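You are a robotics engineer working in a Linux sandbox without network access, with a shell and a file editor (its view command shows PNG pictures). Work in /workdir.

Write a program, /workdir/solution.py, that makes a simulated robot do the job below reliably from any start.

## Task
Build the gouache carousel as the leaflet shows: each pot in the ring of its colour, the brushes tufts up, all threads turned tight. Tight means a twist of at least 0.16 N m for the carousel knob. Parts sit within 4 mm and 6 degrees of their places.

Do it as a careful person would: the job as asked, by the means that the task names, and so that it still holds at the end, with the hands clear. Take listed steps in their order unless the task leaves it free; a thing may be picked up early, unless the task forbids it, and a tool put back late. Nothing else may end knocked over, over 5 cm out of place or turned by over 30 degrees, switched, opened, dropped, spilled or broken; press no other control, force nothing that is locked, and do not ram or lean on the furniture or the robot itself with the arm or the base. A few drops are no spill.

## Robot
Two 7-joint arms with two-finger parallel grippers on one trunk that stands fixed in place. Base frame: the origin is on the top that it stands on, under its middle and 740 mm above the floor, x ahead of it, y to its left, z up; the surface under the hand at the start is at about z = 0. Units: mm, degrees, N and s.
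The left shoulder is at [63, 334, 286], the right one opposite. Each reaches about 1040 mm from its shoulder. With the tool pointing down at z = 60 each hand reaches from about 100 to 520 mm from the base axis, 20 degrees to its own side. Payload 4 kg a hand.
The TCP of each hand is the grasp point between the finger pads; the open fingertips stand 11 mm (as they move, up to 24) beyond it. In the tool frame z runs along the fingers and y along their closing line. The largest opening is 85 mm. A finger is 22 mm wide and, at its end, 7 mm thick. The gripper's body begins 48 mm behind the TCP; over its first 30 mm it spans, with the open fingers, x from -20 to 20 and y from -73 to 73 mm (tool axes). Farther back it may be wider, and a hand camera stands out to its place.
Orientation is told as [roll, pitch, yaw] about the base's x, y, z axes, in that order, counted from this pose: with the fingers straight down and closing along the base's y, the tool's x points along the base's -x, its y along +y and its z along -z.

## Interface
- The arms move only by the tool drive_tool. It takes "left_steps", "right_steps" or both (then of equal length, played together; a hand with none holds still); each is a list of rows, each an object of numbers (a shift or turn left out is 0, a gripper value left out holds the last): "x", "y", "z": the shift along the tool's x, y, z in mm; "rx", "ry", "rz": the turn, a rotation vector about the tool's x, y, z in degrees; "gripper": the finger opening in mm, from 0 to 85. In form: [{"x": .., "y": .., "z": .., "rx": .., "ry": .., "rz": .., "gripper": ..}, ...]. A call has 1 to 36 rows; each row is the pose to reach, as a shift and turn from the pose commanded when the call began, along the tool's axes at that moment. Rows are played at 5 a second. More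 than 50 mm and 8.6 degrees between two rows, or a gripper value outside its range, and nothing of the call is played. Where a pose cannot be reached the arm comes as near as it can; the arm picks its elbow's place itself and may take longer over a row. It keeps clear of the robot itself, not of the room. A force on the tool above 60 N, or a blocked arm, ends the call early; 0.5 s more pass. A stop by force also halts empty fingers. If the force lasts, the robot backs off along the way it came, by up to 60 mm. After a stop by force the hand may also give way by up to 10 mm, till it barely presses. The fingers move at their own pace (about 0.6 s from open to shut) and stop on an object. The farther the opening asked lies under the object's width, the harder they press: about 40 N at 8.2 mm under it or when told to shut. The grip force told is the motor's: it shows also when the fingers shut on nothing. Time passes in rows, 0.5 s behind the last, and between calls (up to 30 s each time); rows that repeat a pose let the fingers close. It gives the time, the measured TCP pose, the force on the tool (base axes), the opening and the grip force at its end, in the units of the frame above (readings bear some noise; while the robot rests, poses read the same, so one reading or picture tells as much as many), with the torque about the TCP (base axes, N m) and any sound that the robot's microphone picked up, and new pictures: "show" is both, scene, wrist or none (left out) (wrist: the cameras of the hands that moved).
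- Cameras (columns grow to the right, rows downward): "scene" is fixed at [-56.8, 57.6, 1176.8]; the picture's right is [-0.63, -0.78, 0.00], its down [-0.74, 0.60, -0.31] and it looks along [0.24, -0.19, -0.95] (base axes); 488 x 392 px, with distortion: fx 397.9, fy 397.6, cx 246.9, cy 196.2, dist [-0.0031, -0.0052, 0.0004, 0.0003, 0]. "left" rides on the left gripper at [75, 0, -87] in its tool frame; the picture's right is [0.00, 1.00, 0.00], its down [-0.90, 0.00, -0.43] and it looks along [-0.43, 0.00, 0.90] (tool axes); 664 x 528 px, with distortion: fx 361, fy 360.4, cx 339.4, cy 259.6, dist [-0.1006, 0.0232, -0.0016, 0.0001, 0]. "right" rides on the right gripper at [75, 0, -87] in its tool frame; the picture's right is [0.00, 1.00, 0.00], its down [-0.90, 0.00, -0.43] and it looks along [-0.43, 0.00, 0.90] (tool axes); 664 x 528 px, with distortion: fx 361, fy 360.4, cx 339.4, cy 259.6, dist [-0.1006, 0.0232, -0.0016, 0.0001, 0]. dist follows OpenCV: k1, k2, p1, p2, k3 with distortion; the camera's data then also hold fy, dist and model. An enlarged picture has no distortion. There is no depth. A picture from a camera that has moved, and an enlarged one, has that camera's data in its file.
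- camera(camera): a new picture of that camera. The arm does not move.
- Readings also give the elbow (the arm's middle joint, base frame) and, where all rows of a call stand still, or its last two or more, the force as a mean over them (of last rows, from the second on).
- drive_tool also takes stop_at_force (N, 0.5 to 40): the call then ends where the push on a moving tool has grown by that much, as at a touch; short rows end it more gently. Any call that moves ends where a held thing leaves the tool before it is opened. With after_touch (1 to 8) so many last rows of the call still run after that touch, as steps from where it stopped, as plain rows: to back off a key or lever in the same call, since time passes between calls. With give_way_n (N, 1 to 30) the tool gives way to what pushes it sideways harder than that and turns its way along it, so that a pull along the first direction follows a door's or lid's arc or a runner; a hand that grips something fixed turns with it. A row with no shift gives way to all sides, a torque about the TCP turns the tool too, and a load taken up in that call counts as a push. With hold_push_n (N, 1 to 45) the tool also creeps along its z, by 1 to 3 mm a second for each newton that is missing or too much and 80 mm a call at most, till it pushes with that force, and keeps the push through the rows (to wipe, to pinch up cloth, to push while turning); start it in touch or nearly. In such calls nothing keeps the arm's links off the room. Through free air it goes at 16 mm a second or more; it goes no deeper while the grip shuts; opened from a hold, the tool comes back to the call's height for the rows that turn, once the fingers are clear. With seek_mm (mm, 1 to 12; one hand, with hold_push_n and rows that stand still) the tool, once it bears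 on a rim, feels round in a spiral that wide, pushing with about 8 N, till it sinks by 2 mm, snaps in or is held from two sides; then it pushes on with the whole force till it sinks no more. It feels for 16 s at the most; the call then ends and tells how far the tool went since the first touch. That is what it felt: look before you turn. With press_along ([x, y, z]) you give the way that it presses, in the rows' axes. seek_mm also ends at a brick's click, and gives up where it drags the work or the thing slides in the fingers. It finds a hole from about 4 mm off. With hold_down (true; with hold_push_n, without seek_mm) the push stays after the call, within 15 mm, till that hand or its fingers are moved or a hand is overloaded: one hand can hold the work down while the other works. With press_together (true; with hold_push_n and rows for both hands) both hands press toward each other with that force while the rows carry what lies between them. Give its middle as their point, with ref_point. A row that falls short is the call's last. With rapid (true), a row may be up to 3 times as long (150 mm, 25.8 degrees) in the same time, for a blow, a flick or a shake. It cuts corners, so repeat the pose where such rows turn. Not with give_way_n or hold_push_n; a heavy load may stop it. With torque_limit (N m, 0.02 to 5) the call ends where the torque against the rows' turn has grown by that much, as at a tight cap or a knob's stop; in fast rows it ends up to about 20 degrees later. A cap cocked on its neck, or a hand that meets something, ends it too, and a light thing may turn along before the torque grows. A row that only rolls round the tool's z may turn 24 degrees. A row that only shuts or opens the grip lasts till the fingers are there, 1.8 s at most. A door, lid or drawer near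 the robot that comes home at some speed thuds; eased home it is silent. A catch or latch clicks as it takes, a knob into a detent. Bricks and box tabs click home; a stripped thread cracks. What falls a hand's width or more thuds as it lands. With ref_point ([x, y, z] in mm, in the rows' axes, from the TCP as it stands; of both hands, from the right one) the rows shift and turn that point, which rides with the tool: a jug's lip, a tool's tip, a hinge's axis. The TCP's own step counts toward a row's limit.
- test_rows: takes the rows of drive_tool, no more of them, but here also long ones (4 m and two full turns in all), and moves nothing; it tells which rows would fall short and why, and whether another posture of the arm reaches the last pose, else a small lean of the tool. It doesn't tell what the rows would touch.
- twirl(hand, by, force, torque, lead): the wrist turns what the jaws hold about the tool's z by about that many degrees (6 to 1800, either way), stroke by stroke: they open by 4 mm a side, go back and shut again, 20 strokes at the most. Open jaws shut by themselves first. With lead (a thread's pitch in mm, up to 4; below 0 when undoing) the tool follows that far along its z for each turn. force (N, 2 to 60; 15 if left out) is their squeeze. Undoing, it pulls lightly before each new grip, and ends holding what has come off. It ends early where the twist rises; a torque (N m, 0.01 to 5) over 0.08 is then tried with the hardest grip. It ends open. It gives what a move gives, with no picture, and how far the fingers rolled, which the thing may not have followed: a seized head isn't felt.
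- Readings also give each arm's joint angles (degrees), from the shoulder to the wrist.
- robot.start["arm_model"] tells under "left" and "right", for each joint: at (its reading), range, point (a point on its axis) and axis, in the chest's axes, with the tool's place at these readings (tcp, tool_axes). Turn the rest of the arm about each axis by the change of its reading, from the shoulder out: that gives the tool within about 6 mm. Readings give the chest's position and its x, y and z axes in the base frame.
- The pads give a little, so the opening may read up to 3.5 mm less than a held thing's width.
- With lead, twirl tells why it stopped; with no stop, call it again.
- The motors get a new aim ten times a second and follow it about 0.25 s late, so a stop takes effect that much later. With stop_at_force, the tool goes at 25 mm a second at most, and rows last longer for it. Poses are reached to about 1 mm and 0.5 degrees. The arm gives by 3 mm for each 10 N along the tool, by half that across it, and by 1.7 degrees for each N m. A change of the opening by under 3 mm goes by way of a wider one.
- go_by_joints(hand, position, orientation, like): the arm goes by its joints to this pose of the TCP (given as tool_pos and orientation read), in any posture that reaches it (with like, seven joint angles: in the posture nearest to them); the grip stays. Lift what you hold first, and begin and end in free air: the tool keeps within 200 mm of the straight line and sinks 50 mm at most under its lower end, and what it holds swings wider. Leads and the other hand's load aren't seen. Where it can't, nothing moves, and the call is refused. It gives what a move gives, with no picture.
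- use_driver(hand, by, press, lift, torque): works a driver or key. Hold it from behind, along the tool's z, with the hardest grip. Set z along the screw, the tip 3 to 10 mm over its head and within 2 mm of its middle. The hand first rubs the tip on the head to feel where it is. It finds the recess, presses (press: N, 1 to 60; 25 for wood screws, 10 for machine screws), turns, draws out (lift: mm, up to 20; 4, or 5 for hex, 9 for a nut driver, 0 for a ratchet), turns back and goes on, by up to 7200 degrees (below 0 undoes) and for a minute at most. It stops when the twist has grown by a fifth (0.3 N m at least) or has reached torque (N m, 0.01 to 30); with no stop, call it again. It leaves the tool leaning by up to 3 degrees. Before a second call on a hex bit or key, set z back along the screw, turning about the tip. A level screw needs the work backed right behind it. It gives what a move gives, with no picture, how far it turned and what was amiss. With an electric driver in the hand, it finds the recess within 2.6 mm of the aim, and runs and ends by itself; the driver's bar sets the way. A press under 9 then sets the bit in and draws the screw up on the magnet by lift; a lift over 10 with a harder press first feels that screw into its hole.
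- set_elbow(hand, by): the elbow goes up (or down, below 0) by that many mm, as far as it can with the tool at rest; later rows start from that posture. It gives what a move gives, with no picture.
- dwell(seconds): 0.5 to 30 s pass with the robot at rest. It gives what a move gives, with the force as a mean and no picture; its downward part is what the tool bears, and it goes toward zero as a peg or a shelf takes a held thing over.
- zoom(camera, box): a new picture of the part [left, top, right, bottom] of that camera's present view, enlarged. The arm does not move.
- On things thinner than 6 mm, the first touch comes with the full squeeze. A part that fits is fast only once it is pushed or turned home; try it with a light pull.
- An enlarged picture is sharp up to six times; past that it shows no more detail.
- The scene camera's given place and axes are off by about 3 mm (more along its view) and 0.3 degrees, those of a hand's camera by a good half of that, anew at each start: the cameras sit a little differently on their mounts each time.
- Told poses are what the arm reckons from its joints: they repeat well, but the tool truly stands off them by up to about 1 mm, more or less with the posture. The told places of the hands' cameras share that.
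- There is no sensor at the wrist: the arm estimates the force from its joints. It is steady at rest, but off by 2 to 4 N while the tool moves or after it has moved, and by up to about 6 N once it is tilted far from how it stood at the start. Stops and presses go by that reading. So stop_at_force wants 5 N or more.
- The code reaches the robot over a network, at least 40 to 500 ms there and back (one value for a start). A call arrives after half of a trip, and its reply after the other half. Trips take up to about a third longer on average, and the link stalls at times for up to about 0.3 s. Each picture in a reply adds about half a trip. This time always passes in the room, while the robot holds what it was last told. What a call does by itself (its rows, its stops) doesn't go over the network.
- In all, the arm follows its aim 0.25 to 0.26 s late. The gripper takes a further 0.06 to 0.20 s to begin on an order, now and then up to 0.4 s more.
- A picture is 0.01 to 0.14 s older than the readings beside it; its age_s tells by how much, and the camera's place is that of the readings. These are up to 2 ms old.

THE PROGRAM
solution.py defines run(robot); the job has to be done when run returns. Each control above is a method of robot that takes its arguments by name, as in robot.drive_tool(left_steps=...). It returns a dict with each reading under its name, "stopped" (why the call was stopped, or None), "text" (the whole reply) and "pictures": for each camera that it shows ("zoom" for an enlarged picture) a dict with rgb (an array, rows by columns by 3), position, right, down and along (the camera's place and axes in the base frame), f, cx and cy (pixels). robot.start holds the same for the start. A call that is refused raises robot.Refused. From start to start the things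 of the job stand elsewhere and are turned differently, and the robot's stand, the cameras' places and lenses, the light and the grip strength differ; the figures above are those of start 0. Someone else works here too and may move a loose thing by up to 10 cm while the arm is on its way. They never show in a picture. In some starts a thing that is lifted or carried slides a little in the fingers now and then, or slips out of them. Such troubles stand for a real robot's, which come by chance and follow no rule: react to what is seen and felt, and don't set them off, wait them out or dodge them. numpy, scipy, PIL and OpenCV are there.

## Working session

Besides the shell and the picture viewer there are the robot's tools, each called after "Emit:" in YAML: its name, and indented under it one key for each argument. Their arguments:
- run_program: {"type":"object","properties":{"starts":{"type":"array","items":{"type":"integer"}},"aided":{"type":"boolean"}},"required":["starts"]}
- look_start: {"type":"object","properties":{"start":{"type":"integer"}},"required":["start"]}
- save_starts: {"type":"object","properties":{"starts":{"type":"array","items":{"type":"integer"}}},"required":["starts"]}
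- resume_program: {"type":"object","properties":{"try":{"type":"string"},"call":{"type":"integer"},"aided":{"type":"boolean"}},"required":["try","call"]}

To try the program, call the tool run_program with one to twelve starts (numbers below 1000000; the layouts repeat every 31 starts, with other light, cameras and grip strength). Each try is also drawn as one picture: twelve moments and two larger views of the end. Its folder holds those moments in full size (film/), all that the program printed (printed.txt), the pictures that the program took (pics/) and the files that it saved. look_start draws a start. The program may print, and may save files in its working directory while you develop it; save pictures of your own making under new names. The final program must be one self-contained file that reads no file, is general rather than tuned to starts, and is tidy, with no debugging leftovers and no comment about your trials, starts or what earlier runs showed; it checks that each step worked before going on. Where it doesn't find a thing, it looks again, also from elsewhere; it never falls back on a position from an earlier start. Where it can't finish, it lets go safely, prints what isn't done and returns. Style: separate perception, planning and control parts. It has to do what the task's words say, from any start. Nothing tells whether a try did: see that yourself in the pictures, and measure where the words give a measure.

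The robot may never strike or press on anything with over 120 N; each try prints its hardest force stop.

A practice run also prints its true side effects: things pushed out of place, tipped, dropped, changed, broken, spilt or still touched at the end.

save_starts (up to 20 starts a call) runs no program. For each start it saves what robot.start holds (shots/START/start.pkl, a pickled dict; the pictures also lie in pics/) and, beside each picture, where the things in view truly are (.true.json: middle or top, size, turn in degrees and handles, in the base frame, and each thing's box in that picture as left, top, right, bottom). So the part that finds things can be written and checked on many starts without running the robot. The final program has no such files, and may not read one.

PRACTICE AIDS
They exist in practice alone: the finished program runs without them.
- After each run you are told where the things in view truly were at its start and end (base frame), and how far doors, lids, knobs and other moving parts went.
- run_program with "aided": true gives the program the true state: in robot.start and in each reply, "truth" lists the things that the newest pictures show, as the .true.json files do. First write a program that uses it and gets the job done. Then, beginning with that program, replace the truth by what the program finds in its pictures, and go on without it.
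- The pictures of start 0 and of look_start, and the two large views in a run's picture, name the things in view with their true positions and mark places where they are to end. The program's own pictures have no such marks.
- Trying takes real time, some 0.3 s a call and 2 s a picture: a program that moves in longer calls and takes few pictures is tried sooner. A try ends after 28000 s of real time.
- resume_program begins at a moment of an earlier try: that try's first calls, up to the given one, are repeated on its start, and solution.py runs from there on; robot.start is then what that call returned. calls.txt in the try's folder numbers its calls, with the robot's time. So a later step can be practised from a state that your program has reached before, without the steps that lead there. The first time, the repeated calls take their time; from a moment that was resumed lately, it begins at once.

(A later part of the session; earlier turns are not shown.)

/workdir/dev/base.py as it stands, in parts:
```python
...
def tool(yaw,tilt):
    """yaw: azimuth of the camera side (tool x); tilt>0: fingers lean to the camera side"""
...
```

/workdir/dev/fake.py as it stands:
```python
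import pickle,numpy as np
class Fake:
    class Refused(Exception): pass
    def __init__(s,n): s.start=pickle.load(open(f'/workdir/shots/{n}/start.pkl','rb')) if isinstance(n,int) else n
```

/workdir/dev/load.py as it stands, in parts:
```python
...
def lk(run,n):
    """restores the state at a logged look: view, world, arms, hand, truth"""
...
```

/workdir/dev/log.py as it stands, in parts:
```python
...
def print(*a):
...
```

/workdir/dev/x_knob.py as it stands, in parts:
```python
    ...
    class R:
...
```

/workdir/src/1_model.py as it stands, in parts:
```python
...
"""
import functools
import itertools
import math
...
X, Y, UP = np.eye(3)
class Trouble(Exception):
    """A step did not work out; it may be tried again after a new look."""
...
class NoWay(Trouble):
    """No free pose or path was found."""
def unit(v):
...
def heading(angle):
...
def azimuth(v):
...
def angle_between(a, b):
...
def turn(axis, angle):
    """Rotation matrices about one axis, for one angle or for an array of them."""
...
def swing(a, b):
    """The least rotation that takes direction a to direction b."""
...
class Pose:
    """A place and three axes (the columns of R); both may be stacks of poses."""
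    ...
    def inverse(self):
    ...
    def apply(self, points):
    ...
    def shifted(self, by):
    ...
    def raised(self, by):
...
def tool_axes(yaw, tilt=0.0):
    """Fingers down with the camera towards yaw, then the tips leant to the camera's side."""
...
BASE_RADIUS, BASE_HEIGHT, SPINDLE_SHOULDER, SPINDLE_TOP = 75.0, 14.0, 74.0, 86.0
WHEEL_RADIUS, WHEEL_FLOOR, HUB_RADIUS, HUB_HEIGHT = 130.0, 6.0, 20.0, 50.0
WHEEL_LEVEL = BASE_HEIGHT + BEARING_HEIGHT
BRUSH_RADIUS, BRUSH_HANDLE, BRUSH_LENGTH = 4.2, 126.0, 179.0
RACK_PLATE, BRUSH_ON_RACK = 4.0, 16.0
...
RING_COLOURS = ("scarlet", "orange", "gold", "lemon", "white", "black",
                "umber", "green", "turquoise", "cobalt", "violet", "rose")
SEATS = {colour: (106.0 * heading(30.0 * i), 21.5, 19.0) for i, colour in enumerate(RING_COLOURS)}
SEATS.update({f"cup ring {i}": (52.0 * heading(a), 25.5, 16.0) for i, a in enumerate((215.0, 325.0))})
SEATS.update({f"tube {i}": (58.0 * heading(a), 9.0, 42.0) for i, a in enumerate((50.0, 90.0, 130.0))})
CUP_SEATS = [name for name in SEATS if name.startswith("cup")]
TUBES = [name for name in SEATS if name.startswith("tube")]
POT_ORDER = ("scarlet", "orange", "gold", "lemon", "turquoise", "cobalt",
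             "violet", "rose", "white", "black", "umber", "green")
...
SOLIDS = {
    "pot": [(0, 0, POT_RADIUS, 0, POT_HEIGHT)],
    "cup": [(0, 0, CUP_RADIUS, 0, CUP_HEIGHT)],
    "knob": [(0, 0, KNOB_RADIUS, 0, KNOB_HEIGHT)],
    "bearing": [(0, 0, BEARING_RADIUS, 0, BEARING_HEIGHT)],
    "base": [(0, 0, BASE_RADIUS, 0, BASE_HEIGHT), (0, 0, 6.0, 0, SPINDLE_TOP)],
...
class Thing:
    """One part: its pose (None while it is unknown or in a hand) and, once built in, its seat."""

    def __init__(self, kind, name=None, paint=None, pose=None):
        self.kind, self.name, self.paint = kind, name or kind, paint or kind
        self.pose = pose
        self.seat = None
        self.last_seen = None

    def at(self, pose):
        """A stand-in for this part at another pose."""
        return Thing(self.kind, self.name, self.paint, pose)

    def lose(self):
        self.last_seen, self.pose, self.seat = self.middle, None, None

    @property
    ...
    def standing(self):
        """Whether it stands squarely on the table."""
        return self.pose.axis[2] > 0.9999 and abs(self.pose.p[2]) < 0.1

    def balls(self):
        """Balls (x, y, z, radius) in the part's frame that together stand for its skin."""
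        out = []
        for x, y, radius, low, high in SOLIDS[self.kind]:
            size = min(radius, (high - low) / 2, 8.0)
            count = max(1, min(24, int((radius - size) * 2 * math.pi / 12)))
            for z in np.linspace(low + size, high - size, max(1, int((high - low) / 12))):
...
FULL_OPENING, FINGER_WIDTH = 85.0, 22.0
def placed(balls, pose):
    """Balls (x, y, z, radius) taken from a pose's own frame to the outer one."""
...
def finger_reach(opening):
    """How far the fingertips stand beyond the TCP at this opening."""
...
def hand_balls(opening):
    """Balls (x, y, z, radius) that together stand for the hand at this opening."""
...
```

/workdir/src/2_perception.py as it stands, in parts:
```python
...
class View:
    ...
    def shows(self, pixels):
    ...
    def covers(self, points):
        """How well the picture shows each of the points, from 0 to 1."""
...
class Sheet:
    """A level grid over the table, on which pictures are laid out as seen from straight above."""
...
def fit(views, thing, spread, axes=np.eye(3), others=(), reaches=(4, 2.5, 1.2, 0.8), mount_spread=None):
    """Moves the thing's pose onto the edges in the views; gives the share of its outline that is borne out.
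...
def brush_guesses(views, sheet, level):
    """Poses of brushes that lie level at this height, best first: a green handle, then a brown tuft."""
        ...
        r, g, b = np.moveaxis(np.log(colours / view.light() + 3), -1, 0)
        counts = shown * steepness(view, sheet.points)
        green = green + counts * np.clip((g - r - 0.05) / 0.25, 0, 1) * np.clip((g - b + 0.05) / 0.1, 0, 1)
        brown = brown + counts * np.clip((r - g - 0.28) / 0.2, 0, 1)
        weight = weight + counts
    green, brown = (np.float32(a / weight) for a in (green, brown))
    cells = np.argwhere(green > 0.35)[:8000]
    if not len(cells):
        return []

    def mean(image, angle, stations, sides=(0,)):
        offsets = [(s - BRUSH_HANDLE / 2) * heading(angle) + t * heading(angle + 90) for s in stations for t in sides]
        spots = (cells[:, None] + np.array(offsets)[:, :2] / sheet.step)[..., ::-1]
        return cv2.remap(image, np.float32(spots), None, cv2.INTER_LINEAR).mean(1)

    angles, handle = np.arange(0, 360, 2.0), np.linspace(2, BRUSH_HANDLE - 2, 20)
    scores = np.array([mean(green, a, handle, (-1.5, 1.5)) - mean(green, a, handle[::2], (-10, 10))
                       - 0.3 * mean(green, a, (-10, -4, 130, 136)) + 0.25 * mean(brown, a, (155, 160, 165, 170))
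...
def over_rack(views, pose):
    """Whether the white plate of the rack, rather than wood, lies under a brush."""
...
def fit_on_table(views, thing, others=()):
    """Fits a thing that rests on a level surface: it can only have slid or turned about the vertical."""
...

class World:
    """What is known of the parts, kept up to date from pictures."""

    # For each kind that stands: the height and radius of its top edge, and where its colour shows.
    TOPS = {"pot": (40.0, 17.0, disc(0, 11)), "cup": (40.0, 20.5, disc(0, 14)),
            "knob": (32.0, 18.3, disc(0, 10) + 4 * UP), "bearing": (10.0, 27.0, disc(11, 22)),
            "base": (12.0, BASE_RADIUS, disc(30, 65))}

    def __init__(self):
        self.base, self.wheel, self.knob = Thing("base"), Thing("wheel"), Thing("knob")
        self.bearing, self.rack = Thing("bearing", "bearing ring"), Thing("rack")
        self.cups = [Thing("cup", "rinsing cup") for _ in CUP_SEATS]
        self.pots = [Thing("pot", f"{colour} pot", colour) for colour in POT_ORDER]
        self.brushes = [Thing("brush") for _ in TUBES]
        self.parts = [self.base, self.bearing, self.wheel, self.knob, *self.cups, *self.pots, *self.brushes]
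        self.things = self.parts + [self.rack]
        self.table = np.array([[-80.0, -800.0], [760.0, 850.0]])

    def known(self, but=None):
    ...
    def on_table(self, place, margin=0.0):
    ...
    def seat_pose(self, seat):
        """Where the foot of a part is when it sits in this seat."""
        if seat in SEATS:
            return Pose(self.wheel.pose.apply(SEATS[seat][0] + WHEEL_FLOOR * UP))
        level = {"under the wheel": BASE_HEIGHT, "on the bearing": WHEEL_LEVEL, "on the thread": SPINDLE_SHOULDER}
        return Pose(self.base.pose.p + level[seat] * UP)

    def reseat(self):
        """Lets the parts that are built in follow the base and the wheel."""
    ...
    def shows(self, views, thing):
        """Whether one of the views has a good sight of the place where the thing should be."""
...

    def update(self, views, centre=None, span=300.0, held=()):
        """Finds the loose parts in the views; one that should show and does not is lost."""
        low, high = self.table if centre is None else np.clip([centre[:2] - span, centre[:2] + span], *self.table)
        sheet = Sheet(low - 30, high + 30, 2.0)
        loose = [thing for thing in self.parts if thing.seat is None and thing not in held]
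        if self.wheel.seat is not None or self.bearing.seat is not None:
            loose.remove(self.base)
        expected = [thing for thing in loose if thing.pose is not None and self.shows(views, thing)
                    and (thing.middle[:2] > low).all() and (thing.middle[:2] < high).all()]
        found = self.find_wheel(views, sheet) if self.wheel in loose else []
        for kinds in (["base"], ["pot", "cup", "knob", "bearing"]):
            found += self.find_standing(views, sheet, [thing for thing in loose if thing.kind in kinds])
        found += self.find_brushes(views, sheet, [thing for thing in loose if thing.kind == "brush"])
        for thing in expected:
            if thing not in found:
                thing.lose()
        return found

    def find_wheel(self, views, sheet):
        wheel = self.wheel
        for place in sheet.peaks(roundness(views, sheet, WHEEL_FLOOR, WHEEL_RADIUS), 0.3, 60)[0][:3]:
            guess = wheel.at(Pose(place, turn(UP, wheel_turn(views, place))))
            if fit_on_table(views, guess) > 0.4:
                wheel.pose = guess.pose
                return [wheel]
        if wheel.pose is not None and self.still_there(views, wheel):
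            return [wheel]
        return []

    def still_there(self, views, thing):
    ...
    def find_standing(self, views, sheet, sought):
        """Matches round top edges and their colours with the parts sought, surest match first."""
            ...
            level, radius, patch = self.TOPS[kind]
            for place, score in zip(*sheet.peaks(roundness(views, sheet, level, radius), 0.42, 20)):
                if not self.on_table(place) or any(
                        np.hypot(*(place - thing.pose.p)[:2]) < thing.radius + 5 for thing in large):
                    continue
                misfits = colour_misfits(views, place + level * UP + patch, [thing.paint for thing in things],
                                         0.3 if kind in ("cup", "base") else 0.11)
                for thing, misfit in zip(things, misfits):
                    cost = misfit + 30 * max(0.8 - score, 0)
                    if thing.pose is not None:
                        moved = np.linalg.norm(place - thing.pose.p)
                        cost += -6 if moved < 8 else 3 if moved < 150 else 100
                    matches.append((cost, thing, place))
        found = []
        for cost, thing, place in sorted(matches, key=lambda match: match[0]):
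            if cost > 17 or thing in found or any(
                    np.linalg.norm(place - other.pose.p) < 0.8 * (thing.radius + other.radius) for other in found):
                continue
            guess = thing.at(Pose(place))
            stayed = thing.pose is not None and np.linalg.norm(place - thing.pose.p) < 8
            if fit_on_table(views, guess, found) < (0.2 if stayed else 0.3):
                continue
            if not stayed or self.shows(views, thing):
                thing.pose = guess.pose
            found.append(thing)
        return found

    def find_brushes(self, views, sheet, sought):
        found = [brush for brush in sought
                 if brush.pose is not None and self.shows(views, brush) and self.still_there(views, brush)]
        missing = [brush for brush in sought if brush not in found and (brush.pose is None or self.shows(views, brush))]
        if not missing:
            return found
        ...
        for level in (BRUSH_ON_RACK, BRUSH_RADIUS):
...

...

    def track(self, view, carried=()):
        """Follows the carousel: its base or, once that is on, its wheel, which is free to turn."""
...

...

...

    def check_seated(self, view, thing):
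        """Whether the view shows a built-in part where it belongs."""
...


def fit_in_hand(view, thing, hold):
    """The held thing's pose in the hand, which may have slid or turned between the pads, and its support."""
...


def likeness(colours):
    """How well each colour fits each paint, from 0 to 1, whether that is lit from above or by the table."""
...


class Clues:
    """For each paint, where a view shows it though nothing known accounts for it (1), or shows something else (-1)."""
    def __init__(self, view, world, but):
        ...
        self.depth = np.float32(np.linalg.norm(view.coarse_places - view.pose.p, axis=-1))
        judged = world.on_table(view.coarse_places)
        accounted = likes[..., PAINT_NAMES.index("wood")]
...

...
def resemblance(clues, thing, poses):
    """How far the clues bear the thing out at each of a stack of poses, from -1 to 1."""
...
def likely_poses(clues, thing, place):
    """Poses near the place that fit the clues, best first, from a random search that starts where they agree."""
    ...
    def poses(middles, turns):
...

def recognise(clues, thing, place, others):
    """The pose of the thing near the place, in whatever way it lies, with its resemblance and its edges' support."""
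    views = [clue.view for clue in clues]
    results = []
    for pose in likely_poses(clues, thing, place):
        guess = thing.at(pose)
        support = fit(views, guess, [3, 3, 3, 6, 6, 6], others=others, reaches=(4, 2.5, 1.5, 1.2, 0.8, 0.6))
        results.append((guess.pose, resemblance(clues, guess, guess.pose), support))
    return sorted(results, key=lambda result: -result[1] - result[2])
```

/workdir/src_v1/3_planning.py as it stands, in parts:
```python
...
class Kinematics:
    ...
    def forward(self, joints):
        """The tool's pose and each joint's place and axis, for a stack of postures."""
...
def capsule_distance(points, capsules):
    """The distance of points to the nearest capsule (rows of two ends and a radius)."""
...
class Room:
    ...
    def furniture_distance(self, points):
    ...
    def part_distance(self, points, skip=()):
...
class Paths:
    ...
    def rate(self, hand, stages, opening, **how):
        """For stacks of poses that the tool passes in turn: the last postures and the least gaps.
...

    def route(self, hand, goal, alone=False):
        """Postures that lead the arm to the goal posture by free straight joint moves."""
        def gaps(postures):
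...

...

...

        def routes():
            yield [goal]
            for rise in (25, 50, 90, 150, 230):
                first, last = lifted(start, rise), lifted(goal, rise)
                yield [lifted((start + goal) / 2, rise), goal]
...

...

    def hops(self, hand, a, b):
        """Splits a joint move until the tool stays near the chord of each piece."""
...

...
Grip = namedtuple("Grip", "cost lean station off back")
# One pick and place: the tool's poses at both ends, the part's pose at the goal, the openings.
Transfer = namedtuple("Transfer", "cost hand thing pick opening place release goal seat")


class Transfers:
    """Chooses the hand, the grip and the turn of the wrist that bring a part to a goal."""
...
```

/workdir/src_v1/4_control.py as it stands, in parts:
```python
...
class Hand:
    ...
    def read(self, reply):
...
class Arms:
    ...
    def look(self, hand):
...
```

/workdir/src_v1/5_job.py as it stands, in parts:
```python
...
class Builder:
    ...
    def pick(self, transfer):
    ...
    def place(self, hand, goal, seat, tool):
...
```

View /workdir/view/x.png

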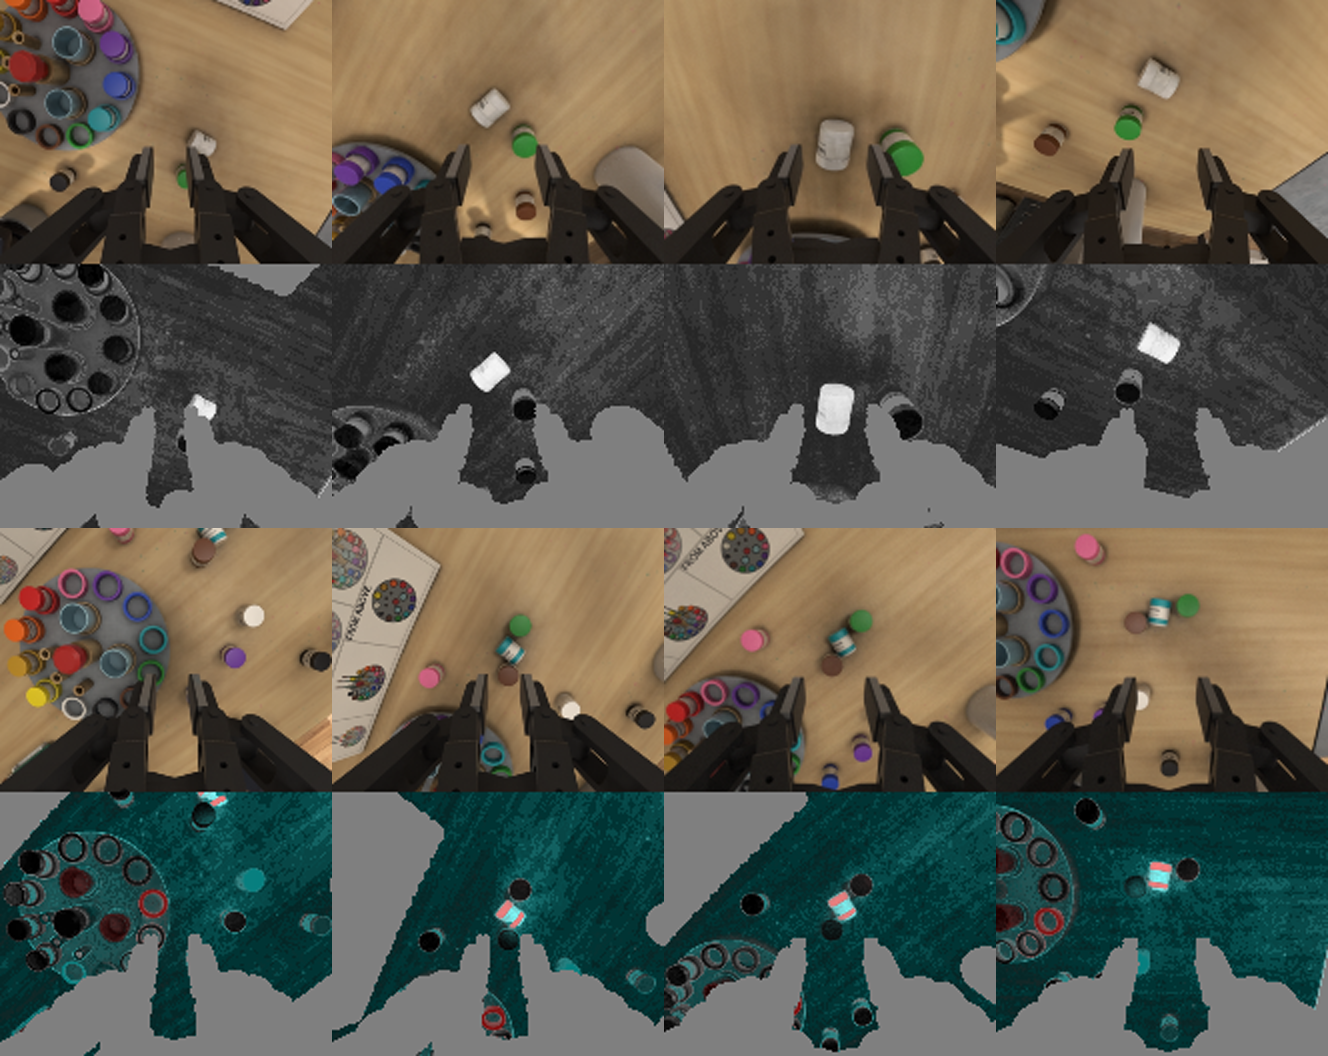

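```bash
cd /workdir && cat > dev/t26.py <<'E'
exec(open('/workdir/dev/load.py').read())
import re
for run in ('012_start4','012_start12','012_start7','012_start1'):
    out=[]
    for l in open(f'/workdir/runs/{run}/log.txt'):
        m=re.match(r'\[(\d+) .*seated (\w+)',l)
        if not m: continue
        n=int(m[1]); v,W,A,h,tr=lk(run,n); W.track(v)
        t=min([t for t in W.parts if t.seat and m[2] in t.name],key=lambda t:np.linalg.norm(np.cross(t.middle-h.pose.p,h.pose.axis if t.kind=='brush' else UP)))
        g=t.at(t.pose); s=fit([v],g,[0.7,0.7,3,1,1,0],others=W.known(t),reaches=(3,2,1.2,0.8))
        c=Clues(v,W,t); r=resemblance([c],t,t.pose); f=resemblance([c],t,t.pose@Pose(t.height*UP,turn(X,180)))
        out.append(f"{m[2][:3]} {s:.2f} z{(g.pose.p-t.pose.p)[2]:.1f} r{r:.2f}/{f:.2f}")
    print(run,' | '.join(out))
E
python3 dev/t26.py
```

```text
012_start4 bea 0.95 z-0.6 r0.35/0.34 | whe 0.88 z-0.0 r0.29/-0.24 | kno 0.73 z-0.3 r0.87/0.78 | rin 0.94 z-0.5 r0.21/0.01 | rin 0.85 z-0.1 r0.28/0.04 | sca 0.85 z-1.2 r0.28/-0.35 | ora 0.92 z-1.2 r0.29/-0.39 | gol 0.84 z-1.5 r0.20/-0.39 | lem 0.89 z-0.6 r0.26/-0.41 | tur 0.93 z-0.4 r0.22/-0.26 | cob 0.89 z-0.9 r0.19/-0.40 | vio 0.84 z-1.5 r0.23/-0.32 | ros 0.91 z-1.5 r0.27/-0.40 | whi 0.76 z-1.4 r0.13/0.10 | bla 0.82 z-1.5 r0.03/-0.30 | umb 0.79 z-1.5 r0.07/-0.34 | gre 0.66 z-1.9 r0.20/-0.28 | bru 0.86 z-1.8 r0.03/-0.21 | bru 0.89 z-1.5 r-0.03/-0.23 | bru 0.92 z-1.9 r0.24/-0.02
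012_start12 bea 0.98 z-0.8 r0.36/0.37 | whe 0.81 z-0.0 r0.28/-0.29 | kno 0.58 z0.1 r0.89/0.79 | rin 0.92 z-0.5 r0.22/0.00 | rin 0.82 z-0.1 r0.28/0.04 | sca 0.84 z-0.6 r0.27/-0.32 | ora 0.78 z-0.4 r0.20/-0.36 | gol 0.84 z-0.5 r0.19/-0.33 | lem 0.76 z-1.6 r0.22/-0.39 | tur 0.83 z-1.1 r0.21/-0.38 | cob 0.87 z-1.4 r0.24/-0.37 | vio 0.86 z-0.8 r0.20/-0.35 | ros 0.83 z-1.7 r0.30/-0.37
012_start7 bea 0.97 z-1.0 r0.32/0.33 | whe 0.87 z0.0 r0.30/-0.33 | kno 0.72 z-0.5 r0.84/0.74 | rin 0.93 z-0.3 r0.29/0.03 | rin 0.91 z-0.2 r0.28/0.01 | sca 0.83 z-1.6 r0.25/-0.37 | ora 0.91 z-1.2 r0.23/-0.41 | gol 0.86 z-1.1 r0.21/-0.41 | lem 0.75 z-0.7 r0.25/-0.34
012_start1 bea 0.98 z-1.0 r0.40/0.37 | whe 0.85 z-0.0 r0.26/-0.28 | kno 0.63 z-1.3 r0.79/0.70 | rin 0.93 z-0.3 r0.38/0.12 | rin 0.91 z-0.5 r0.23/-0.02 | sca 0.77 z-1.2 r0.23/-0.36 | ora 0.78 z-0.3 r0.19/-0.36 | gol 0.93 z-0.9 r0.23/-0.38 | lem 0.97 z-1.1 r0.19/-0.38 | tur 0.92 z-1.3 r0.18/-0.33 | cob 0.89 z-0.9 r0.22/-0.31 | vio 0.76 z-0.1 r0.18/-0.20 | ros 0.69 z-0.6 r0.28/-0.39 | whi 0.92 z-0.4 r0.13/0.10 | bla 0.90 z-1.4 r0.09/-0.30 | umb 0.93 z-1.1 r0.17/-0.37 | gre 0.90 z-0.8 r0.14/-0.17
```

```bash
cd /workdir && python3 - <<'E'
p='src/1_model.py'; s=open(p).read()
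s=s.replace('''SEATS.update({f"tube {i}": (58.0 * heading(a), 9.0, 42.0) for i, a in enumerate((50.0, 90.0, 130.0))})
CUP_SEATS = [name for name in SEATS if name.startswith("cup")]
TUBES = [name for name in SEATS if name.startswith("tube")]
''','''SEATS.update({f"tube {i}": (58.0 * heading(a), 9.0, 42.0) for i, a in enumerate((90.0, 50.0, 130.0))})
CUP_SEATS = [name for name in SEATS if name.startswith("cup")]
TUBES = [name for name in SEATS if name.startswith("tube")]
# The seats on the spindle, each with its height over the table.
SPINDLE_SEATS = {"on the base": BASE_HEIGHT, "on the bearing": WHEEL_LEVEL, "on the thread": SPINDLE_SHOULDER}
''')
s=s.replace('''    def __init__(self, kind, name=None, paint=None, pose=None):
        self.kind, self.name, self.paint = kind, name or kind, paint or kind
        self.pose = pose
        self.seat = None
        self.last_seen = None

    def at(self, pose):
        """A stand-in for this part at another pose."""
        return Thing(self.kind, self.name, self.paint, pose)

    def lose(self):
        self.last_seen, self.pose, self.seat = self.middle, None, None
''','''    def __init__(self, kind, name=None, seats=(), paint=None, pose=None):
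        self.kind, self.name, self.seats, self.paint = kind, name or kind, seats, paint or kind
        self.pose = pose
        self.seat = None
        self.last_seen = None

    def at(self, pose):
        """A stand-in for this part at another pose."""
        return Thing(self.kind, self.name, self.seats, self.paint, pose)

    def lose(self):
        if self.pose is not None:
            self.last_seen, self.pose, self.seat = self.middle, None, None

    @property
    def lost(self):
        """Whether it has gone from where it was seen, and so may now lie in any way."""
        return self.pose is None and self.last_seen is not None
''')
s=s.replace('''        return self.pose.axis[2] > 0.9999 and abs(self.pose.p[2]) < 0.1
''','''        return self.pose.axis[2] > 0.9999 and abs(self.pose.p[2]) < 0.1

    @property
    def lowest(self):
        """The height of its lowest point."""
        x, y, radius, low, high = SOLIDS[self.kind][0]
        return self.pose.apply([[x, y, low], [x, y, high]])[:, 2].min() - radius * math.hypot(*self.pose.axis[:2])
''')
open(p,'w').write(s)

p='src/2_perception.py'; s=open(p).read()
head,rest=s.split("class World:\n")
world,tail=rest.split("def fit_in_hand(")
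inhand,clues=("def fit_in_hand("+tail).split("def likeness(")
clues="def likeness("+clues
clues=clues.replace("judged = world.on_table(view.coarse_places)","judged = world.on_table(view.coarse_places, 6.0)")
clues=clues.replace('''    """The pose of the thing near the place, in whatever way it lies, with its resemblance and its edges' support."""
    views = [clue.view for clue in clues]
    results = []
    for pose in likely_poses(clues, thing, place):
        guess = thing.at(pose)
        support = fit(views, guess, [3, 3, 3, 6, 6, 6], others=others, reaches=(4, 2.5, 1.5, 1.2, 0.8, 0.6))
        results.append((guess.pose, resemblance(clues, guess, guess.pose), support))
    return sorted(results, key=lambda result: -result[1] - result[2])
''','''    """Ways in which the thing may lie near the place, as (merit, pose), best first; colours and edges both count."""
    results = []
    for pose in likely_poses(clues, thing, place) + list(hints):
        guess = thing.at(pose)
        support = fit([clue.view for clue in clues], guess, [3, 3, 3, 6, 6, 6], others=others, reaches=(4, 2.5, 1.5, 1.2, 0.8, 0.6))
        results.append((min(resemblance(clues, guess, guess.pose) + support, 2.4 * support), guess.pose))
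    return sorted(results, key=lambda result: -result[0])
''').replace("def recognise(clues, thing, place, others):","def recognise(clues, thing, place, others, hints):")
world=world.replace('''        self.base, self.wheel, self.knob = Thing("base"), Thing("wheel"), Thing("knob")
        self.bearing, self.rack = Thing("bearing", "bearing ring"), Thing("rack")
        self.cups = [Thing("cup", "rinsing cup") for _ in CUP_SEATS]
        self.pots = [Thing("pot", f"{colour} pot", colour) for colour in POT_ORDER]
        self.brushes = [Thing("brush") for _ in TUBES]
''','''        self.base, self.rack = Thing("base"), Thing("rack", "brush rack")
        self.bearing = Thing("bearing", "bearing ring", ["on the base"])
        self.wheel = Thing("wheel", "wheel", ["on the bearing"])
        self.knob = Thing("knob", "knob", ["on the thread"])
        self.cups = [Thing("cup", "rinsing cup", CUP_SEATS) for _ in CUP_SEATS]
        self.pots = [Thing("pot", f"{colour} pot", [colour], colour) for colour in POT_ORDER]
        self.brushes = [Thing("brush", "brush", TUBES) for _ in TUBES]
''')
world=world.replace('''        level = {"under the wheel": BASE_HEIGHT, "on the bearing": WHEEL_LEVEL, "on the thread": SPINDLE_SHOULDER}
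        return Pose(self.base.pose.p + level[seat] * UP)
''','''        return Pose(self.base.pose.p + SPINDLE_SEATS[seat] * UP)

    def free_seats(self, thing):
        """The seats that the thing could go into now."""
        below = self.base if thing in (self.bearing, self.wheel) else self.wheel
        if below.pose is None or (below is self.wheel and below.seat is None):
            return []
        return [seat for seat in thing.seats if all(part.seat != seat for part in self.parts)]
''')
a=world.index("    def update("); b=world.index("    def find_wheel(")
world=world[:a]+'''    def update(self, views, centre=None, span=300.0):
        """Checks the loose parts against the views and notes new ones; one that should show and does not is lost."""
        low, high = self.table if centre is None else np.clip([centre[:2] - span, centre[:2] + span], *self.table)
        sheet = Sheet(low - 30, high + 30, 2.0)
        loose = [thing for thing in self.parts if thing.seat is None and not thing.lost]
        if self.bearing.seat is not None:
            loose.remove(self.base)
        expected = [thing for thing in loose if thing.pose is not None and self.shows(views, thing)
                    and (thing.middle[:2] > low).all() and (thing.middle[:2] < high).all()]
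        standing = [thing for thing in loose if thing.pose is None or thing.standing]
        found = self.find_wheel(views, sheet) if self.wheel.pose is None and self.wheel in loose else []
        for kinds in (["base"], ["pot", "cup", "knob", "bearing"]):
            found += self.find_standing(views, sheet, [thing for thing in standing if thing.kind in kinds])
        found += self.find_brushes(views, sheet)
        for thing in expected:
            if thing.kind not in self.TOPS or not thing.standing or thing not in found and thing.kind != "pot":
                if self.still_there(views, thing):
                    found.append(thing)
            if thing not in found:
                thing.lose()
        return found

'''+world[b:]
world=world.replace('''        if wheel.pose is not None and self.still_there(views, wheel):
            return [wheel]
        return []
''','''        return []
''')
world=world.replace('''                    cost = misfit + 30 * max(0.8 - score, 0)
                    if thing.pose is not None:
                        moved = np.linalg.norm(place - thing.pose.p)
                        cost += -6 if moved < 8 else 3 if moved < 150 else 100
                    matches.append((cost, thing, place))
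''','''                    cost = misfit + 30 * max(0.8 - score, 0)
                    if thing.pose is not None:
                        cost += -6 if np.linalg.norm(place - thing.pose.p) < 8 else 100
                    matches.append((cost, thing, place))
''')
world=world.replace('''            stayed = thing.pose is not None and np.linalg.norm(place - thing.pose.p) < 8
            if fit_on_table(views, guess, found) < (0.2 if stayed else 0.3):
                continue
            if not stayed or self.shows(views, thing):''','''            if fit_on_table(views, guess, self.known(but=thing)) < (0.3 if thing.pose is None else 0.2):
                continue
            if thing.pose is None or self.shows(views, thing):''')
a=world.index("    def find_brushes("); b=world.index("    def track(")
world=world[:a]+'''    def find_brushes(self, views, sheet):
        """Finds the brushes that have not been seen yet, and by them their rack."""
        missing, found = [brush for brush in self.brushes if brush.pose is None and not brush.lost], []
        for level in (BRUSH_ON_RACK, BRUSH_RADIUS):
            for pose in brush_guesses(views, sheet, level)[:6] if missing else ():
                guess = Thing("brush", pose=pose)
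                if (missing and over_rack(views, pose) == (level == BRUSH_ON_RACK) and fit_on_table(views, guess) > 0.3
                        and all(np.linalg.norm(guess.middle - other.middle) > 25 for other in self.known(but=self.rack))):
                    found.append(missing.pop())
                    found[-1].pose = guess.pose
        racked = [brush for brush in self.brushes if brush.pose is not None and abs(brush.pose.p[2] - BRUSH_ON_RACK) < 1]
        if found and racked:
            self.rack.pose = Pose(np.mean([brush.pose.p for brush in racked], 0) * [1, 1, 0],
                                  turn(UP, azimuth(sum(brush.pose.axis for brush in racked))))
        return found

    def identify(self, clues, thing, place, doubt):
        """Takes the thing to be near the place if the clues show it there, and in which way, by more than the doubt."""
        seats = [self.seat_pose(seat) for seat in self.free_seats(thing) if thing is not self.wheel]
        hints = [seat for seat in seats if np.linalg.norm(seat.p - place) < 80]
        (merit, pose), *rivals = recognise(clues, thing, place, self.known(but=thing), hints)
        apart = 60 if thing.kind != "bearing" else 180
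        if merit < 0.72 or any(angle_between(other.axis, pose.axis) > apart and worth > merit - doubt for worth, other in rivals):
            return False
        if thing.kind == "pot":
            thing = max((pot for pot in self.pots if pot.seat is None),
                        key=lambda pot: resemblance(clues, pot, pose) + 0.12 * (pot.pose is None))
        thing.pose = pose
        self.settle(thing)
        return True

    def settle(self, thing):
        """Takes a part that is all but in a seat, or all but squarely on the table, to be just so."""
        if thing.kind == "bearing" and thing.pose.axis[2] < 0:
            thing.pose = thing.pose @ Pose(thing.height * UP, turn(X, 180))
        slant = angle_between(thing.pose.axis, UP)
        square = 90 * round(slant / 90)
        if abs(slant - square) < (2 if thing.kind in ("brush", "wheel") else 6):
            axis = turn(UP, azimuth(thing.pose.axis)) @ turn(Y, square) @ UP
            level = thing.at(Pose(thing.middle - thing.height / 2 * axis, swing(thing.pose.axis, axis) @ thing.pose.R))
            if abs(level.lowest) < 3:
                thing.pose = level.pose.raised(-level.lowest)
        for seat in self.free_seats(thing):
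            if thing is not self.knob and slant < 4 and np.linalg.norm(thing.pose.p - self.seat_pose(seat).p) < 3:
                thing.seat = seat
                self.reseat()

    def refine(self, view, thing, whole):
        """Pins down a thing that a hand is about to take; whole, all round it is looked over too."""
        known = self.known()
        found = self.update([view], thing.middle, 160.0) if whole else []
        if thing not in found and (thing.pose is None or not self.still_there([view], thing)):
            thing.lose()
        for other in known:
            if other.lost:
                raise Trouble(f"the {other.name} is not where it was")

    def shows_wheel(self, view):
        rings = self.wheel.pose.apply(np.array([SEATS[colour][0] + 19 * UP for colour in RING_COLOURS]))
        return np.mean(view.covers(rings) > 0.3) > 0.4

'''+world[b:]
a=world.index("    def check_seated(")
world=world[:a]+'''    def looks_seated(self, view, thing):
        """Whether the view shows a built-in part where it belongs, and the right way up."""
        guess = thing.at(thing.pose)
        support = fit([view], guess, [0.7, 0.7, 3, 1, 1, 0], others=self.known(but=thing), reaches=(3, 2, 1.2, 0.8))
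        clues = [Clues(view, self, thing)]
        upright, inverted = (resemblance(clues, thing, thing.pose @ flip) for flip in (Pose(0 * UP), Pose(thing.height * UP, turn(X, 180))))
        return support > 0.42 and -4 < guess.pose.p[2] - thing.pose.p[2] < 2.2 and upright > max(inverted - 0.1, -0.15)
'''
open(p,'w').write(head+inhand+clues+"\n\nclass World:\n"+world)

p='src/3_planning.py'; s=open(p).read()
s=s.replace('''    def route(self, hand, goal, alone=False):
        """Postures''','''    def route(self, hand, goal, alone=False):
        """Postures''')
s=s.replace('''        def routes():
            yield [goal]
''','''        def routes():
            yield from self.detours(hand, goal)
            yield [goal]
''')
s=s.replace('''    def hops(self, hand, a, b):''','''    def detours(self, hand, goal):
        """Routes on which a load goes round the carousel rather than over it, and stays over the table."""
        world = self.room.world
        if hand.load is None or world.wheel.seat is None:
            return
        middle = Thing(hand.load[0].kind, pose=hand.load[1]).middle
        start, end = hand.arm.forward([hand.joints, goal])[0].apply(middle)
        centre, wide = world.wheel.pose.p, WHEEL_RADIUS + 40.0
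        begins, ends = (azimuth(point - centre) for point in (start, end))
        first, last = (np.hypot(*(point - centre)[:2]) for point in (start, end))
        if min(first, last) < 20 or max(first, last) < WHEEL_RADIUS:
            return
        shorter = (ends - begins + 180) % 360 - 180
        for sweep in (shorter, shorter - math.copysign(360, shorter)):
            lead, trail = (np.degrees(np.arccos(min(wide / far, 1))) if far > wide else 25.0 for far in (first, last))
            arc = abs(sweep) - lead - trail
            angles = begins + np.sign(sweep) * (lead + np.linspace(0, arc, 2 + int(arc / 60))) if arc > 0 else np.zeros(0)
            corners = np.vstack([start, centre + wide * heading(angles[:1] if arc < 12 else angles), end])[:, :2]
            places = np.vstack([np.linspace(a, b, 2 + int(np.linalg.norm(b - a) / 260))[1:] for a, b in zip(corners, corners[1:])])
            shares = np.cumsum(np.linalg.norm(np.diff(np.vstack([start[:2], places]), axis=0), axis=1))
            shares, places = shares[:-1] / shares[-1], places[:-1]
            axes = hand.arm.forward(hand.joints + shares[:, None] * (goal - hand.joints))[0].R
            for rise in (0, 25, 60):
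                levels = start[2] + shares * (end[2] - start[2]) + rise
                vias, spare = hand.arm.inverse(Pose(np.column_stack([places, levels]) - axes @ middle, axes))
                if (spare > 1).all():
                    yield [*vias, goal]

    def hops(self, hand, a, b):''')
a=s.index("class Transfers:")
s=s[:a]+'''def backed(tools, by):
    """Tool poses moved up by so much, as nearly as that goes without a shift along the closing line."""
    closing = tools.R[..., 1]
    return tools.shifted(by * unit(UP - closing * closing[..., 2:]))


@contextlib.contextmanager
def supposing(poses):
    """Gives things other poses (None to take them away) for a while."""
    real = {thing: thing.pose for thing in poses}
    try:
        for thing, pose in poses.items():
            thing.pose = pose
        yield
    finally:
        for thing, pose in real.items():
            thing.pose = pose


class Transfers:
    """Chooses the hand, the grip and the turn of the wrist that bring a part to a goal."""

    STATIONS = {"pot": [34.0, 20.0, 8.0], "cup": [32.0, 20.0, 8.0], "knob": [28.0, 21.0], "bearing": [9.0, 5.0],
                "wheel": [44.0], "brush": [88.0, 70.0, 108.0]}
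    BITES = [(0, 0, 12), (3, 0, 7.5), (8, 0, 5), (12, 5, 5), (12, -5, 5), (20, 8, 2.5), (20, -8, 2.5), (24, 0, 2.5)]
    LOOK_RISE, NEAR_RISE = 105.0, 36.0

    def __init__(self, room, paths):
        self.room, self.paths, self.world = room, paths, room.world
        self.failed = []

    @staticmethod
    def width(thing):
        return 2 * (HUB_RADIUS if thing.kind == "wheel" else thing.radius)

    @staticmethod
    def hover_rise(thing, seat):
        """How high above its goal a part is held for the last look."""
        if seat is None:
            return 60.0
        return {"bearing": 100.0, "wheel": 85.0, "knob": 55.0, "brush": 62.0}.get(thing.kind, 70.0)

    def mouth(self, thing, seat):
        """How high above its goal a part can first touch its seat."""
        if seat is None:
            return 6.0
        if seat in SEATS:
            return SEATS[seat][2] - WHEEL_FLOOR
        return SPINDLE_TOP - self.goal(thing, seat).p[2]

    def goal(self, thing, seat):
        """Where a part is let go; the bearing ring slides the last bit, since the spindle would meet the palm."""
        return self.world.seat_pose(seat).raised(6.0 if thing.kind == "bearing" else 0.0)

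    def hold(self, thing, grip):
        """The part's pose in the hand."""
        axes = tool_axes(0.0, grip.lean).T
        at = np.array([grip.off, 0, finger_reach(self.width(thing)) - grip.back])
        return Pose(at - grip.station * axes[:, 2], axes)

    def grips(self, thing, goal, seat):
        """The grips in which the part keeps clear of the hand's body, cheapest first."""
        ideal = 15 * round((angle_between(thing.pose.axis, UP) + angle_between(goal.axis, UP)) / 30)
        leans = {sign * (ideal + more) for sign in (-1, 1) for more in range(-48, 49, 12) if abs(ideal + more) <= 180}
        if thing.kind == "wheel" or seat == "on the thread":
            ideal, leans = 0, [0]
        elif thing.kind == "brush" and seat is not None:
            ideal, leans = 60, [-65, -55, -45, 52, 60, 70, 80, 90]
        stations = self.STATIONS[thing.kind][:1 if thing.standing or seat == "on the thread" else 3]
        body = hand_balls(self.width(thing))
        body, balls = body[body[:, 3] > 5], thing.balls()
        out = []
        for lean, (rank, station), (cost, off, back) in itertools.product(
                leans, enumerate(stations), [(0, 0, 18)] if thing.kind == "wheel" else self.BITES):
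            grip = Grip(cost + 0.6 * abs(abs(lean) - ideal) + 6 * rank, lean, station, off, back)
            held = placed(balls, self.hold(thing, grip))
            if (np.linalg.norm(held[:, None, :3] - body[:, :3], axis=2) - held[:, 3:] - body[:, 3]).min() > 3:
                out.append(grip)
        return sorted(out)

    @staticmethod
    def frames(pose):
        """The frames of a round part at this pose, turned in steps about its axis."""
        level = np.cross(UP, pose.axis)
        closing = unit(level) if np.linalg.norm(level) > 0.2 else pose.R[:, 1]
        axes = np.column_stack([np.cross(closing, pose.axis), closing, pose.axis]) @ turn(UP, np.arange(0, 360, 10.0))
        return Pose(np.tile(pose.p, (len(axes), 1)), axes)

    def reaches(self, hand, thing, pose, hold, seat=None, picking=False):
        """The tool's poses for the part at this pose, with the cost and opening of each that is free."""
        tools = self.frames(pose) @ hold.inverse()
        width, hover = self.width(thing), self.hover_rise(thing, seat)
        racked = self.world.rack.pose is not None and np.linalg.norm(pose.p - self.world.rack.pose.p) < 60
        costs, openings = np.full(len(tools.p), np.inf), np.zeros(len(tools.p))
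        stages = [backed(tools, rise) for rise in ((0, self.NEAR_RISE, 70, self.LOOK_RISE) if picking else (0, hover / 2, hover))]
        if seat in TUBES:
            stages.insert(1, tools.shifted(-45 * tools.axis))
        if seat == "on the thread":
            stages = [tools @ Pose(0 * UP, turn(UP, roll)) for roll in (160, 120, 80, 40)] + stages
        slope = np.abs(tools.R[:, 2, 1])
        for margin, extra in ((13, 0), (8, 8), (5, 20)) if picking else ((16 if seat == "on the thread" else 7, 0),):
            corners = tools.apply([(x * FINGER_WIDTH / 2, y * ((width + margin) / 2 + 7), finger_reach(width))
                                   for x in (-1, 1) for y in (-1, 1)])
            tried = np.flatnonzero((corners[..., 2].min(1) > 1.0 + racked * (RACK_PLATE + 0.5))
                                   & (tools.axis[:, 2] < 0.05) & (slope < (0.66 if picking else 0.1)))
            if not len(tried) or costs.min() < 25:
                continue
            joints, gap = self.paths.rate(hand, [stage[tried] for stage in stages], width + margin,
                                          skip=(thing,), alone=True, reaching=True)
            roll = 0.2 * np.abs(joints[:, 6] - 75) if seat == "on the thread" else 0.05 * np.abs(joints[:, 6])
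            cost = (extra + 4 * np.maximum(7 - gap, 0) + 0.5 * np.maximum(18 - gap, 0) + 40 * slope[tried]
                    + roll + 0.03 * np.abs(joints - hand.joints).max(1))
            better = (gap > 1.2) & (cost < costs[tried])
            costs[tried[better]], openings[tried[better]] = cost[better], width + margin
        free = np.isfinite(costs)
        return tools[free], costs[free], openings[free]

    def picker(self, thing):
        """A function of hand and grip that gives the ways to pick the thing up as it lies now, and remembers them."""
        pose = thing.pose
        return functools.lru_cache(maxsize=None)(
            lambda hand, grip: self.reaches(hand, thing, pose, self.hold(thing, grip), picking=True))

    def plan(self, thing, goal, seat, picker=None):
        """The cheapest single transfer to the goal pose for which there is a path, or None."""
        picker, options = picker or self.picker(thing), []
        for grip in self.grips(thing, goal, seat):
            if options and grip.cost + 8 > min(option.cost for option in options):
                break
            for hand in self.room.hands:
                picks, pick_costs, openings = picker(hand, grip)
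                if not len(pick_costs):
                    continue
                places, place_costs, _ = self.reaches(hand, thing, goal, self.hold(thing, grip), seat)
                if not len(place_costs):
                    continue
                rolls = [hand.arm.inverse(tools)[0][:, 6] for tools in (picks, places)]
                costs = grip.cost + pick_costs[:, None] + place_costs + 0.04 * np.abs(rolls[0][:, None] - rolls[1])
                for old in self.failed:
                    if old.hand is hand and np.linalg.norm(old.pick.p - thing.middle) < 100:
                        alike = Rotation.from_matrix(picks.R @ old.pick.R.T).magnitude() < 0.6
                        costs += (12 + 25 * alike)[:, None]
                if thing.kind == "wheel":
                    turned = azimuth(places.R[:, :, 1]) - azimuth(picks.R[:, :, 1])[:, None]
                    costs += 0.15 * angle_between(heading(azimuth(thing.pose.R[:, 0]) + turned), X)
                i, j = np.unravel_index(costs.argmin(), costs.shape)
                options.append(Transfer(costs[i, j], hand, thing, picks[i], openings[i], places[j], goal, seat))
        return min(options, key=lambda option: option.cost, default=None)

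    def passable(self, transfer):
        """Whether there are paths for the empty hand to the part and for the part to its goal."""
        hand, thing = copy.copy(transfer.hand), transfer.thing
        above, hover = (hand.arm.inverse(pose)[0] for pose in (
            backed(transfer.pick, self.LOOK_RISE), transfer.place.raised(self.hover_rise(thing, transfer.seat))))
        try:
            hand.opening = transfer.opening
            self.paths.route(hand, above, alone=True)
            hand.joints, hand.opening, hand.load = above, self.width(thing), (thing, self.expected_hold(thing, transfer.pick))
            with supposing({thing: None}):
                self.paths.route(hand, hover, alone=True)
        except NoWay:
            return False
        return True

    def choose(self, things):
        """The best transfer of one of the things to a free seat, or else one that prepares for it."""
        seats = self.world.free_seats(things[0])[:1 if things[0].kind == "brush" else None]
        for _ in range(4):
            options = [self.plan(thing, self.goal(thing, seat), seat) for thing in things for seat in seats]
            best = min((option for option in options if option is not None), key=lambda option: option.cost, default=None)
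            if best is None:
                break
            if self.passable(best):
                return best
            self.failed.append(best)
        for prepare, thing in itertools.product((self.plan_aside, self.plan_room), things):
            transfer = prepare(thing, seats[0])
            if transfer is not None:
                return transfer
        raise NoWay(f"there is no way to bring the {things[0].name} to its place")

    def follow(self, transfer, pick, before):
        """The pick pose after a new look at the thing, which was thought to be at the pose before."""
        hand, thing = transfer.hand, transfer.thing
        moved = Pose(thing.pose.p, swing(before.axis, thing.pose.axis)) @ Pose(-before.p) @ pick
        if np.linalg.norm(moved.p - pick.p) > 15 or angle_between(before.axis, thing.pose.axis) > 8:
            raise Trouble(f"the {thing.name} has moved")
        stages = [backed(moved, rise)[None] for rise in (self.NEAR_RISE, 0)]
        if self.paths.rate(hand, stages, transfer.opening, skip=(thing,), alone=True, reaching=True)[1][0] < 0.01:
            raise Trouble(f"there is no room for the fingers round the {thing.name}")
        return moved

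    @staticmethod
    def expected_hold(thing, tool):
        """The part's pose in the hand once the fingers have shut on it and drawn it to their middle."""
        hold = tool.inverse() @ thing.pose
        across = unit(np.cross(Y, hold.axis))
        axes = np.column_stack([across, Y, np.cross(across, Y)])
        if thing.kind == "wheel":
            axes = swing(hold.axis, axes[:, 2]) @ hold.R
        along = hold.axis @ -hold.p
        return Pose((hold.p + along * hold.axis) * [1, 0, 1] - along * axes[:, 2], axes)

    def placement(self, hand, goal, seat, near):
        """The tool's pose, like the one given, that brings the held thing to the goal, and the opening to let go."""
        thing, hold = hand.load
        now = near @ hold
        tools, costs, releases = self.reaches(hand, thing, Pose(goal.p, swing(now.axis, goal.axis) @ now.R), hold, seat)
        if not len(costs):
            raise NoWay(f"there is no room to put the {thing.name} down")
        turns = np.degrees(Rotation.from_matrix(tools.R @ near.R.T).magnitude())
        best = (costs + np.minimum(turns, 10 + 0.2 * turns)).argmin()
        return tools[best], releases[best]

    def under_wheel(self):
        """The things that stand where the wheel is to go."""
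        world = self.world
        return [thing for thing in world.known(but=world.wheel)
                if thing.seat is None and thing not in (world.base, world.rack)
                and (np.linalg.norm(placed(thing.balls(), thing.pose)[:, :2] - world.base.pose.p[:2], axis=1)
                     - thing.balls()[:, 3]).min() < WHEEL_RADIUS + 6]

    def free_spots(self, thing, near):
        """Places on the table, out of everything's way and in easy reach, best first."""
        spots = Sheet((160, -650), (600, 700), 25.0).points.reshape(-1, 3).astype(float)
        size = thing.height / 2 + 10 if thing.kind == "brush" else thing.radius + 8
        gap = np.minimum.reduce([
            self.room.part_distance(spots + 3 * UP, (thing,)), self.room.furniture_distance(spots) - 50,
            capsule_distance(spots, self.room.fixed) - 40,
            np.linalg.norm(spots - self.world.base.pose.p, axis=1) - WHEEL_RADIUS - 10]) - size
        reach = np.min([np.abs(np.hypot(*(spots - hand.arm.shoulder)[:, :2].T) - 420) for hand in self.room.hands], 0)
        far = np.linalg.norm((spots - near)[:, :2], axis=1)
        cost = far + 8 * np.maximum(35 - gap, 0) + 3 * np.maximum(reach - 100, 0)
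        chosen = []
        for i in np.argsort(cost):
            if gap[i] > 10 and far[i] > 70 and self.world.on_table(spots[i], size + 50) and all(
                    np.linalg.norm(spots[i] - other) > 90 for other in chosen):
                chosen.append(spots[i])
        return chosen

    def resting_poses(self, thing, near):
        """Poses on free places of the table in which the part can be put down: upright ones, then lying ones."""
        spots = self.free_spots(thing, near)
        upright = [Pose(spot) for spot in spots[:12] if thing.kind != "brush"]
        lying = [Pose(spot + thing.radius * UP - thing.height / 2 * axis, swing(UP, axis))
                 for spot in spots[:6] for axis in heading(np.arange(0, 360, 60.0)) if thing.kind not in ("wheel", "bearing")]
        return upright + lying

    def plan_aside(self, thing, seat=None):
        """A transfer to a free place on the table, from which there is a way on to the seat if one is given."""
        picker = self.picker(thing)
        for rest in self.resting_poses(thing, thing.middle):
            transfer = self.plan(thing, rest, None, picker)
            if transfer is None or not self.passable(transfer):
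                continue
            with supposing({thing: rest}):
                if seat is None or self.plan(thing, self.goal(thing, seat), seat) is not None or (
                        not thing.upright and thing.kind != "brush" and self.plan(thing, Pose(thing.middle * [1, 1, 0]), None)):
                    return transfer
        return None

    def plan_room(self, thing, seat):
        """A transfer that takes away one of the neighbours that keep the fingers from the thing."""
        world = self.world
        spots = placed(thing.balls(), thing.pose)[:, :3]
        gaps = {other: np.linalg.norm(spots - other.middle, axis=1).min() for other in world.known(but=thing)
                if other.kind in ("pot", "cup", "brush") or other.kind in ("knob", "bearing") and other.seat is None}
        near = sorted((other for other in gaps if gaps[other] < 110), key=lambda other: gaps[other] + 20 * bool(other.seat))[:5]
        for count in (1, 2, 3, len(near)):
            for group in itertools.combinations(near, count):
                with supposing(dict.fromkeys(group)):
                    picker = self.picker(thing)
                    helps = any(len(picker(hand, grip)[1]) for grip in self.grips(thing, thing.pose, None)[:60]
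                                for hand in self.room.hands)
                for other in group if helps else ():
                    transfer = self.plan_aside(other)
                    if transfer is not None:
                        return transfer
        return None
'''
s=s.replace('"cost hand thing pick opening place release goal seat"','"cost hand thing pick opening place goal seat"')
open(p,'w').write(s)
p='src/1_model.py'; s=open(p).read()
s=s.replace("import functools\n","import contextlib\nimport copy\nimport functools\n")
open(p,'w').write(s)
E
```

```text
(no output)
```

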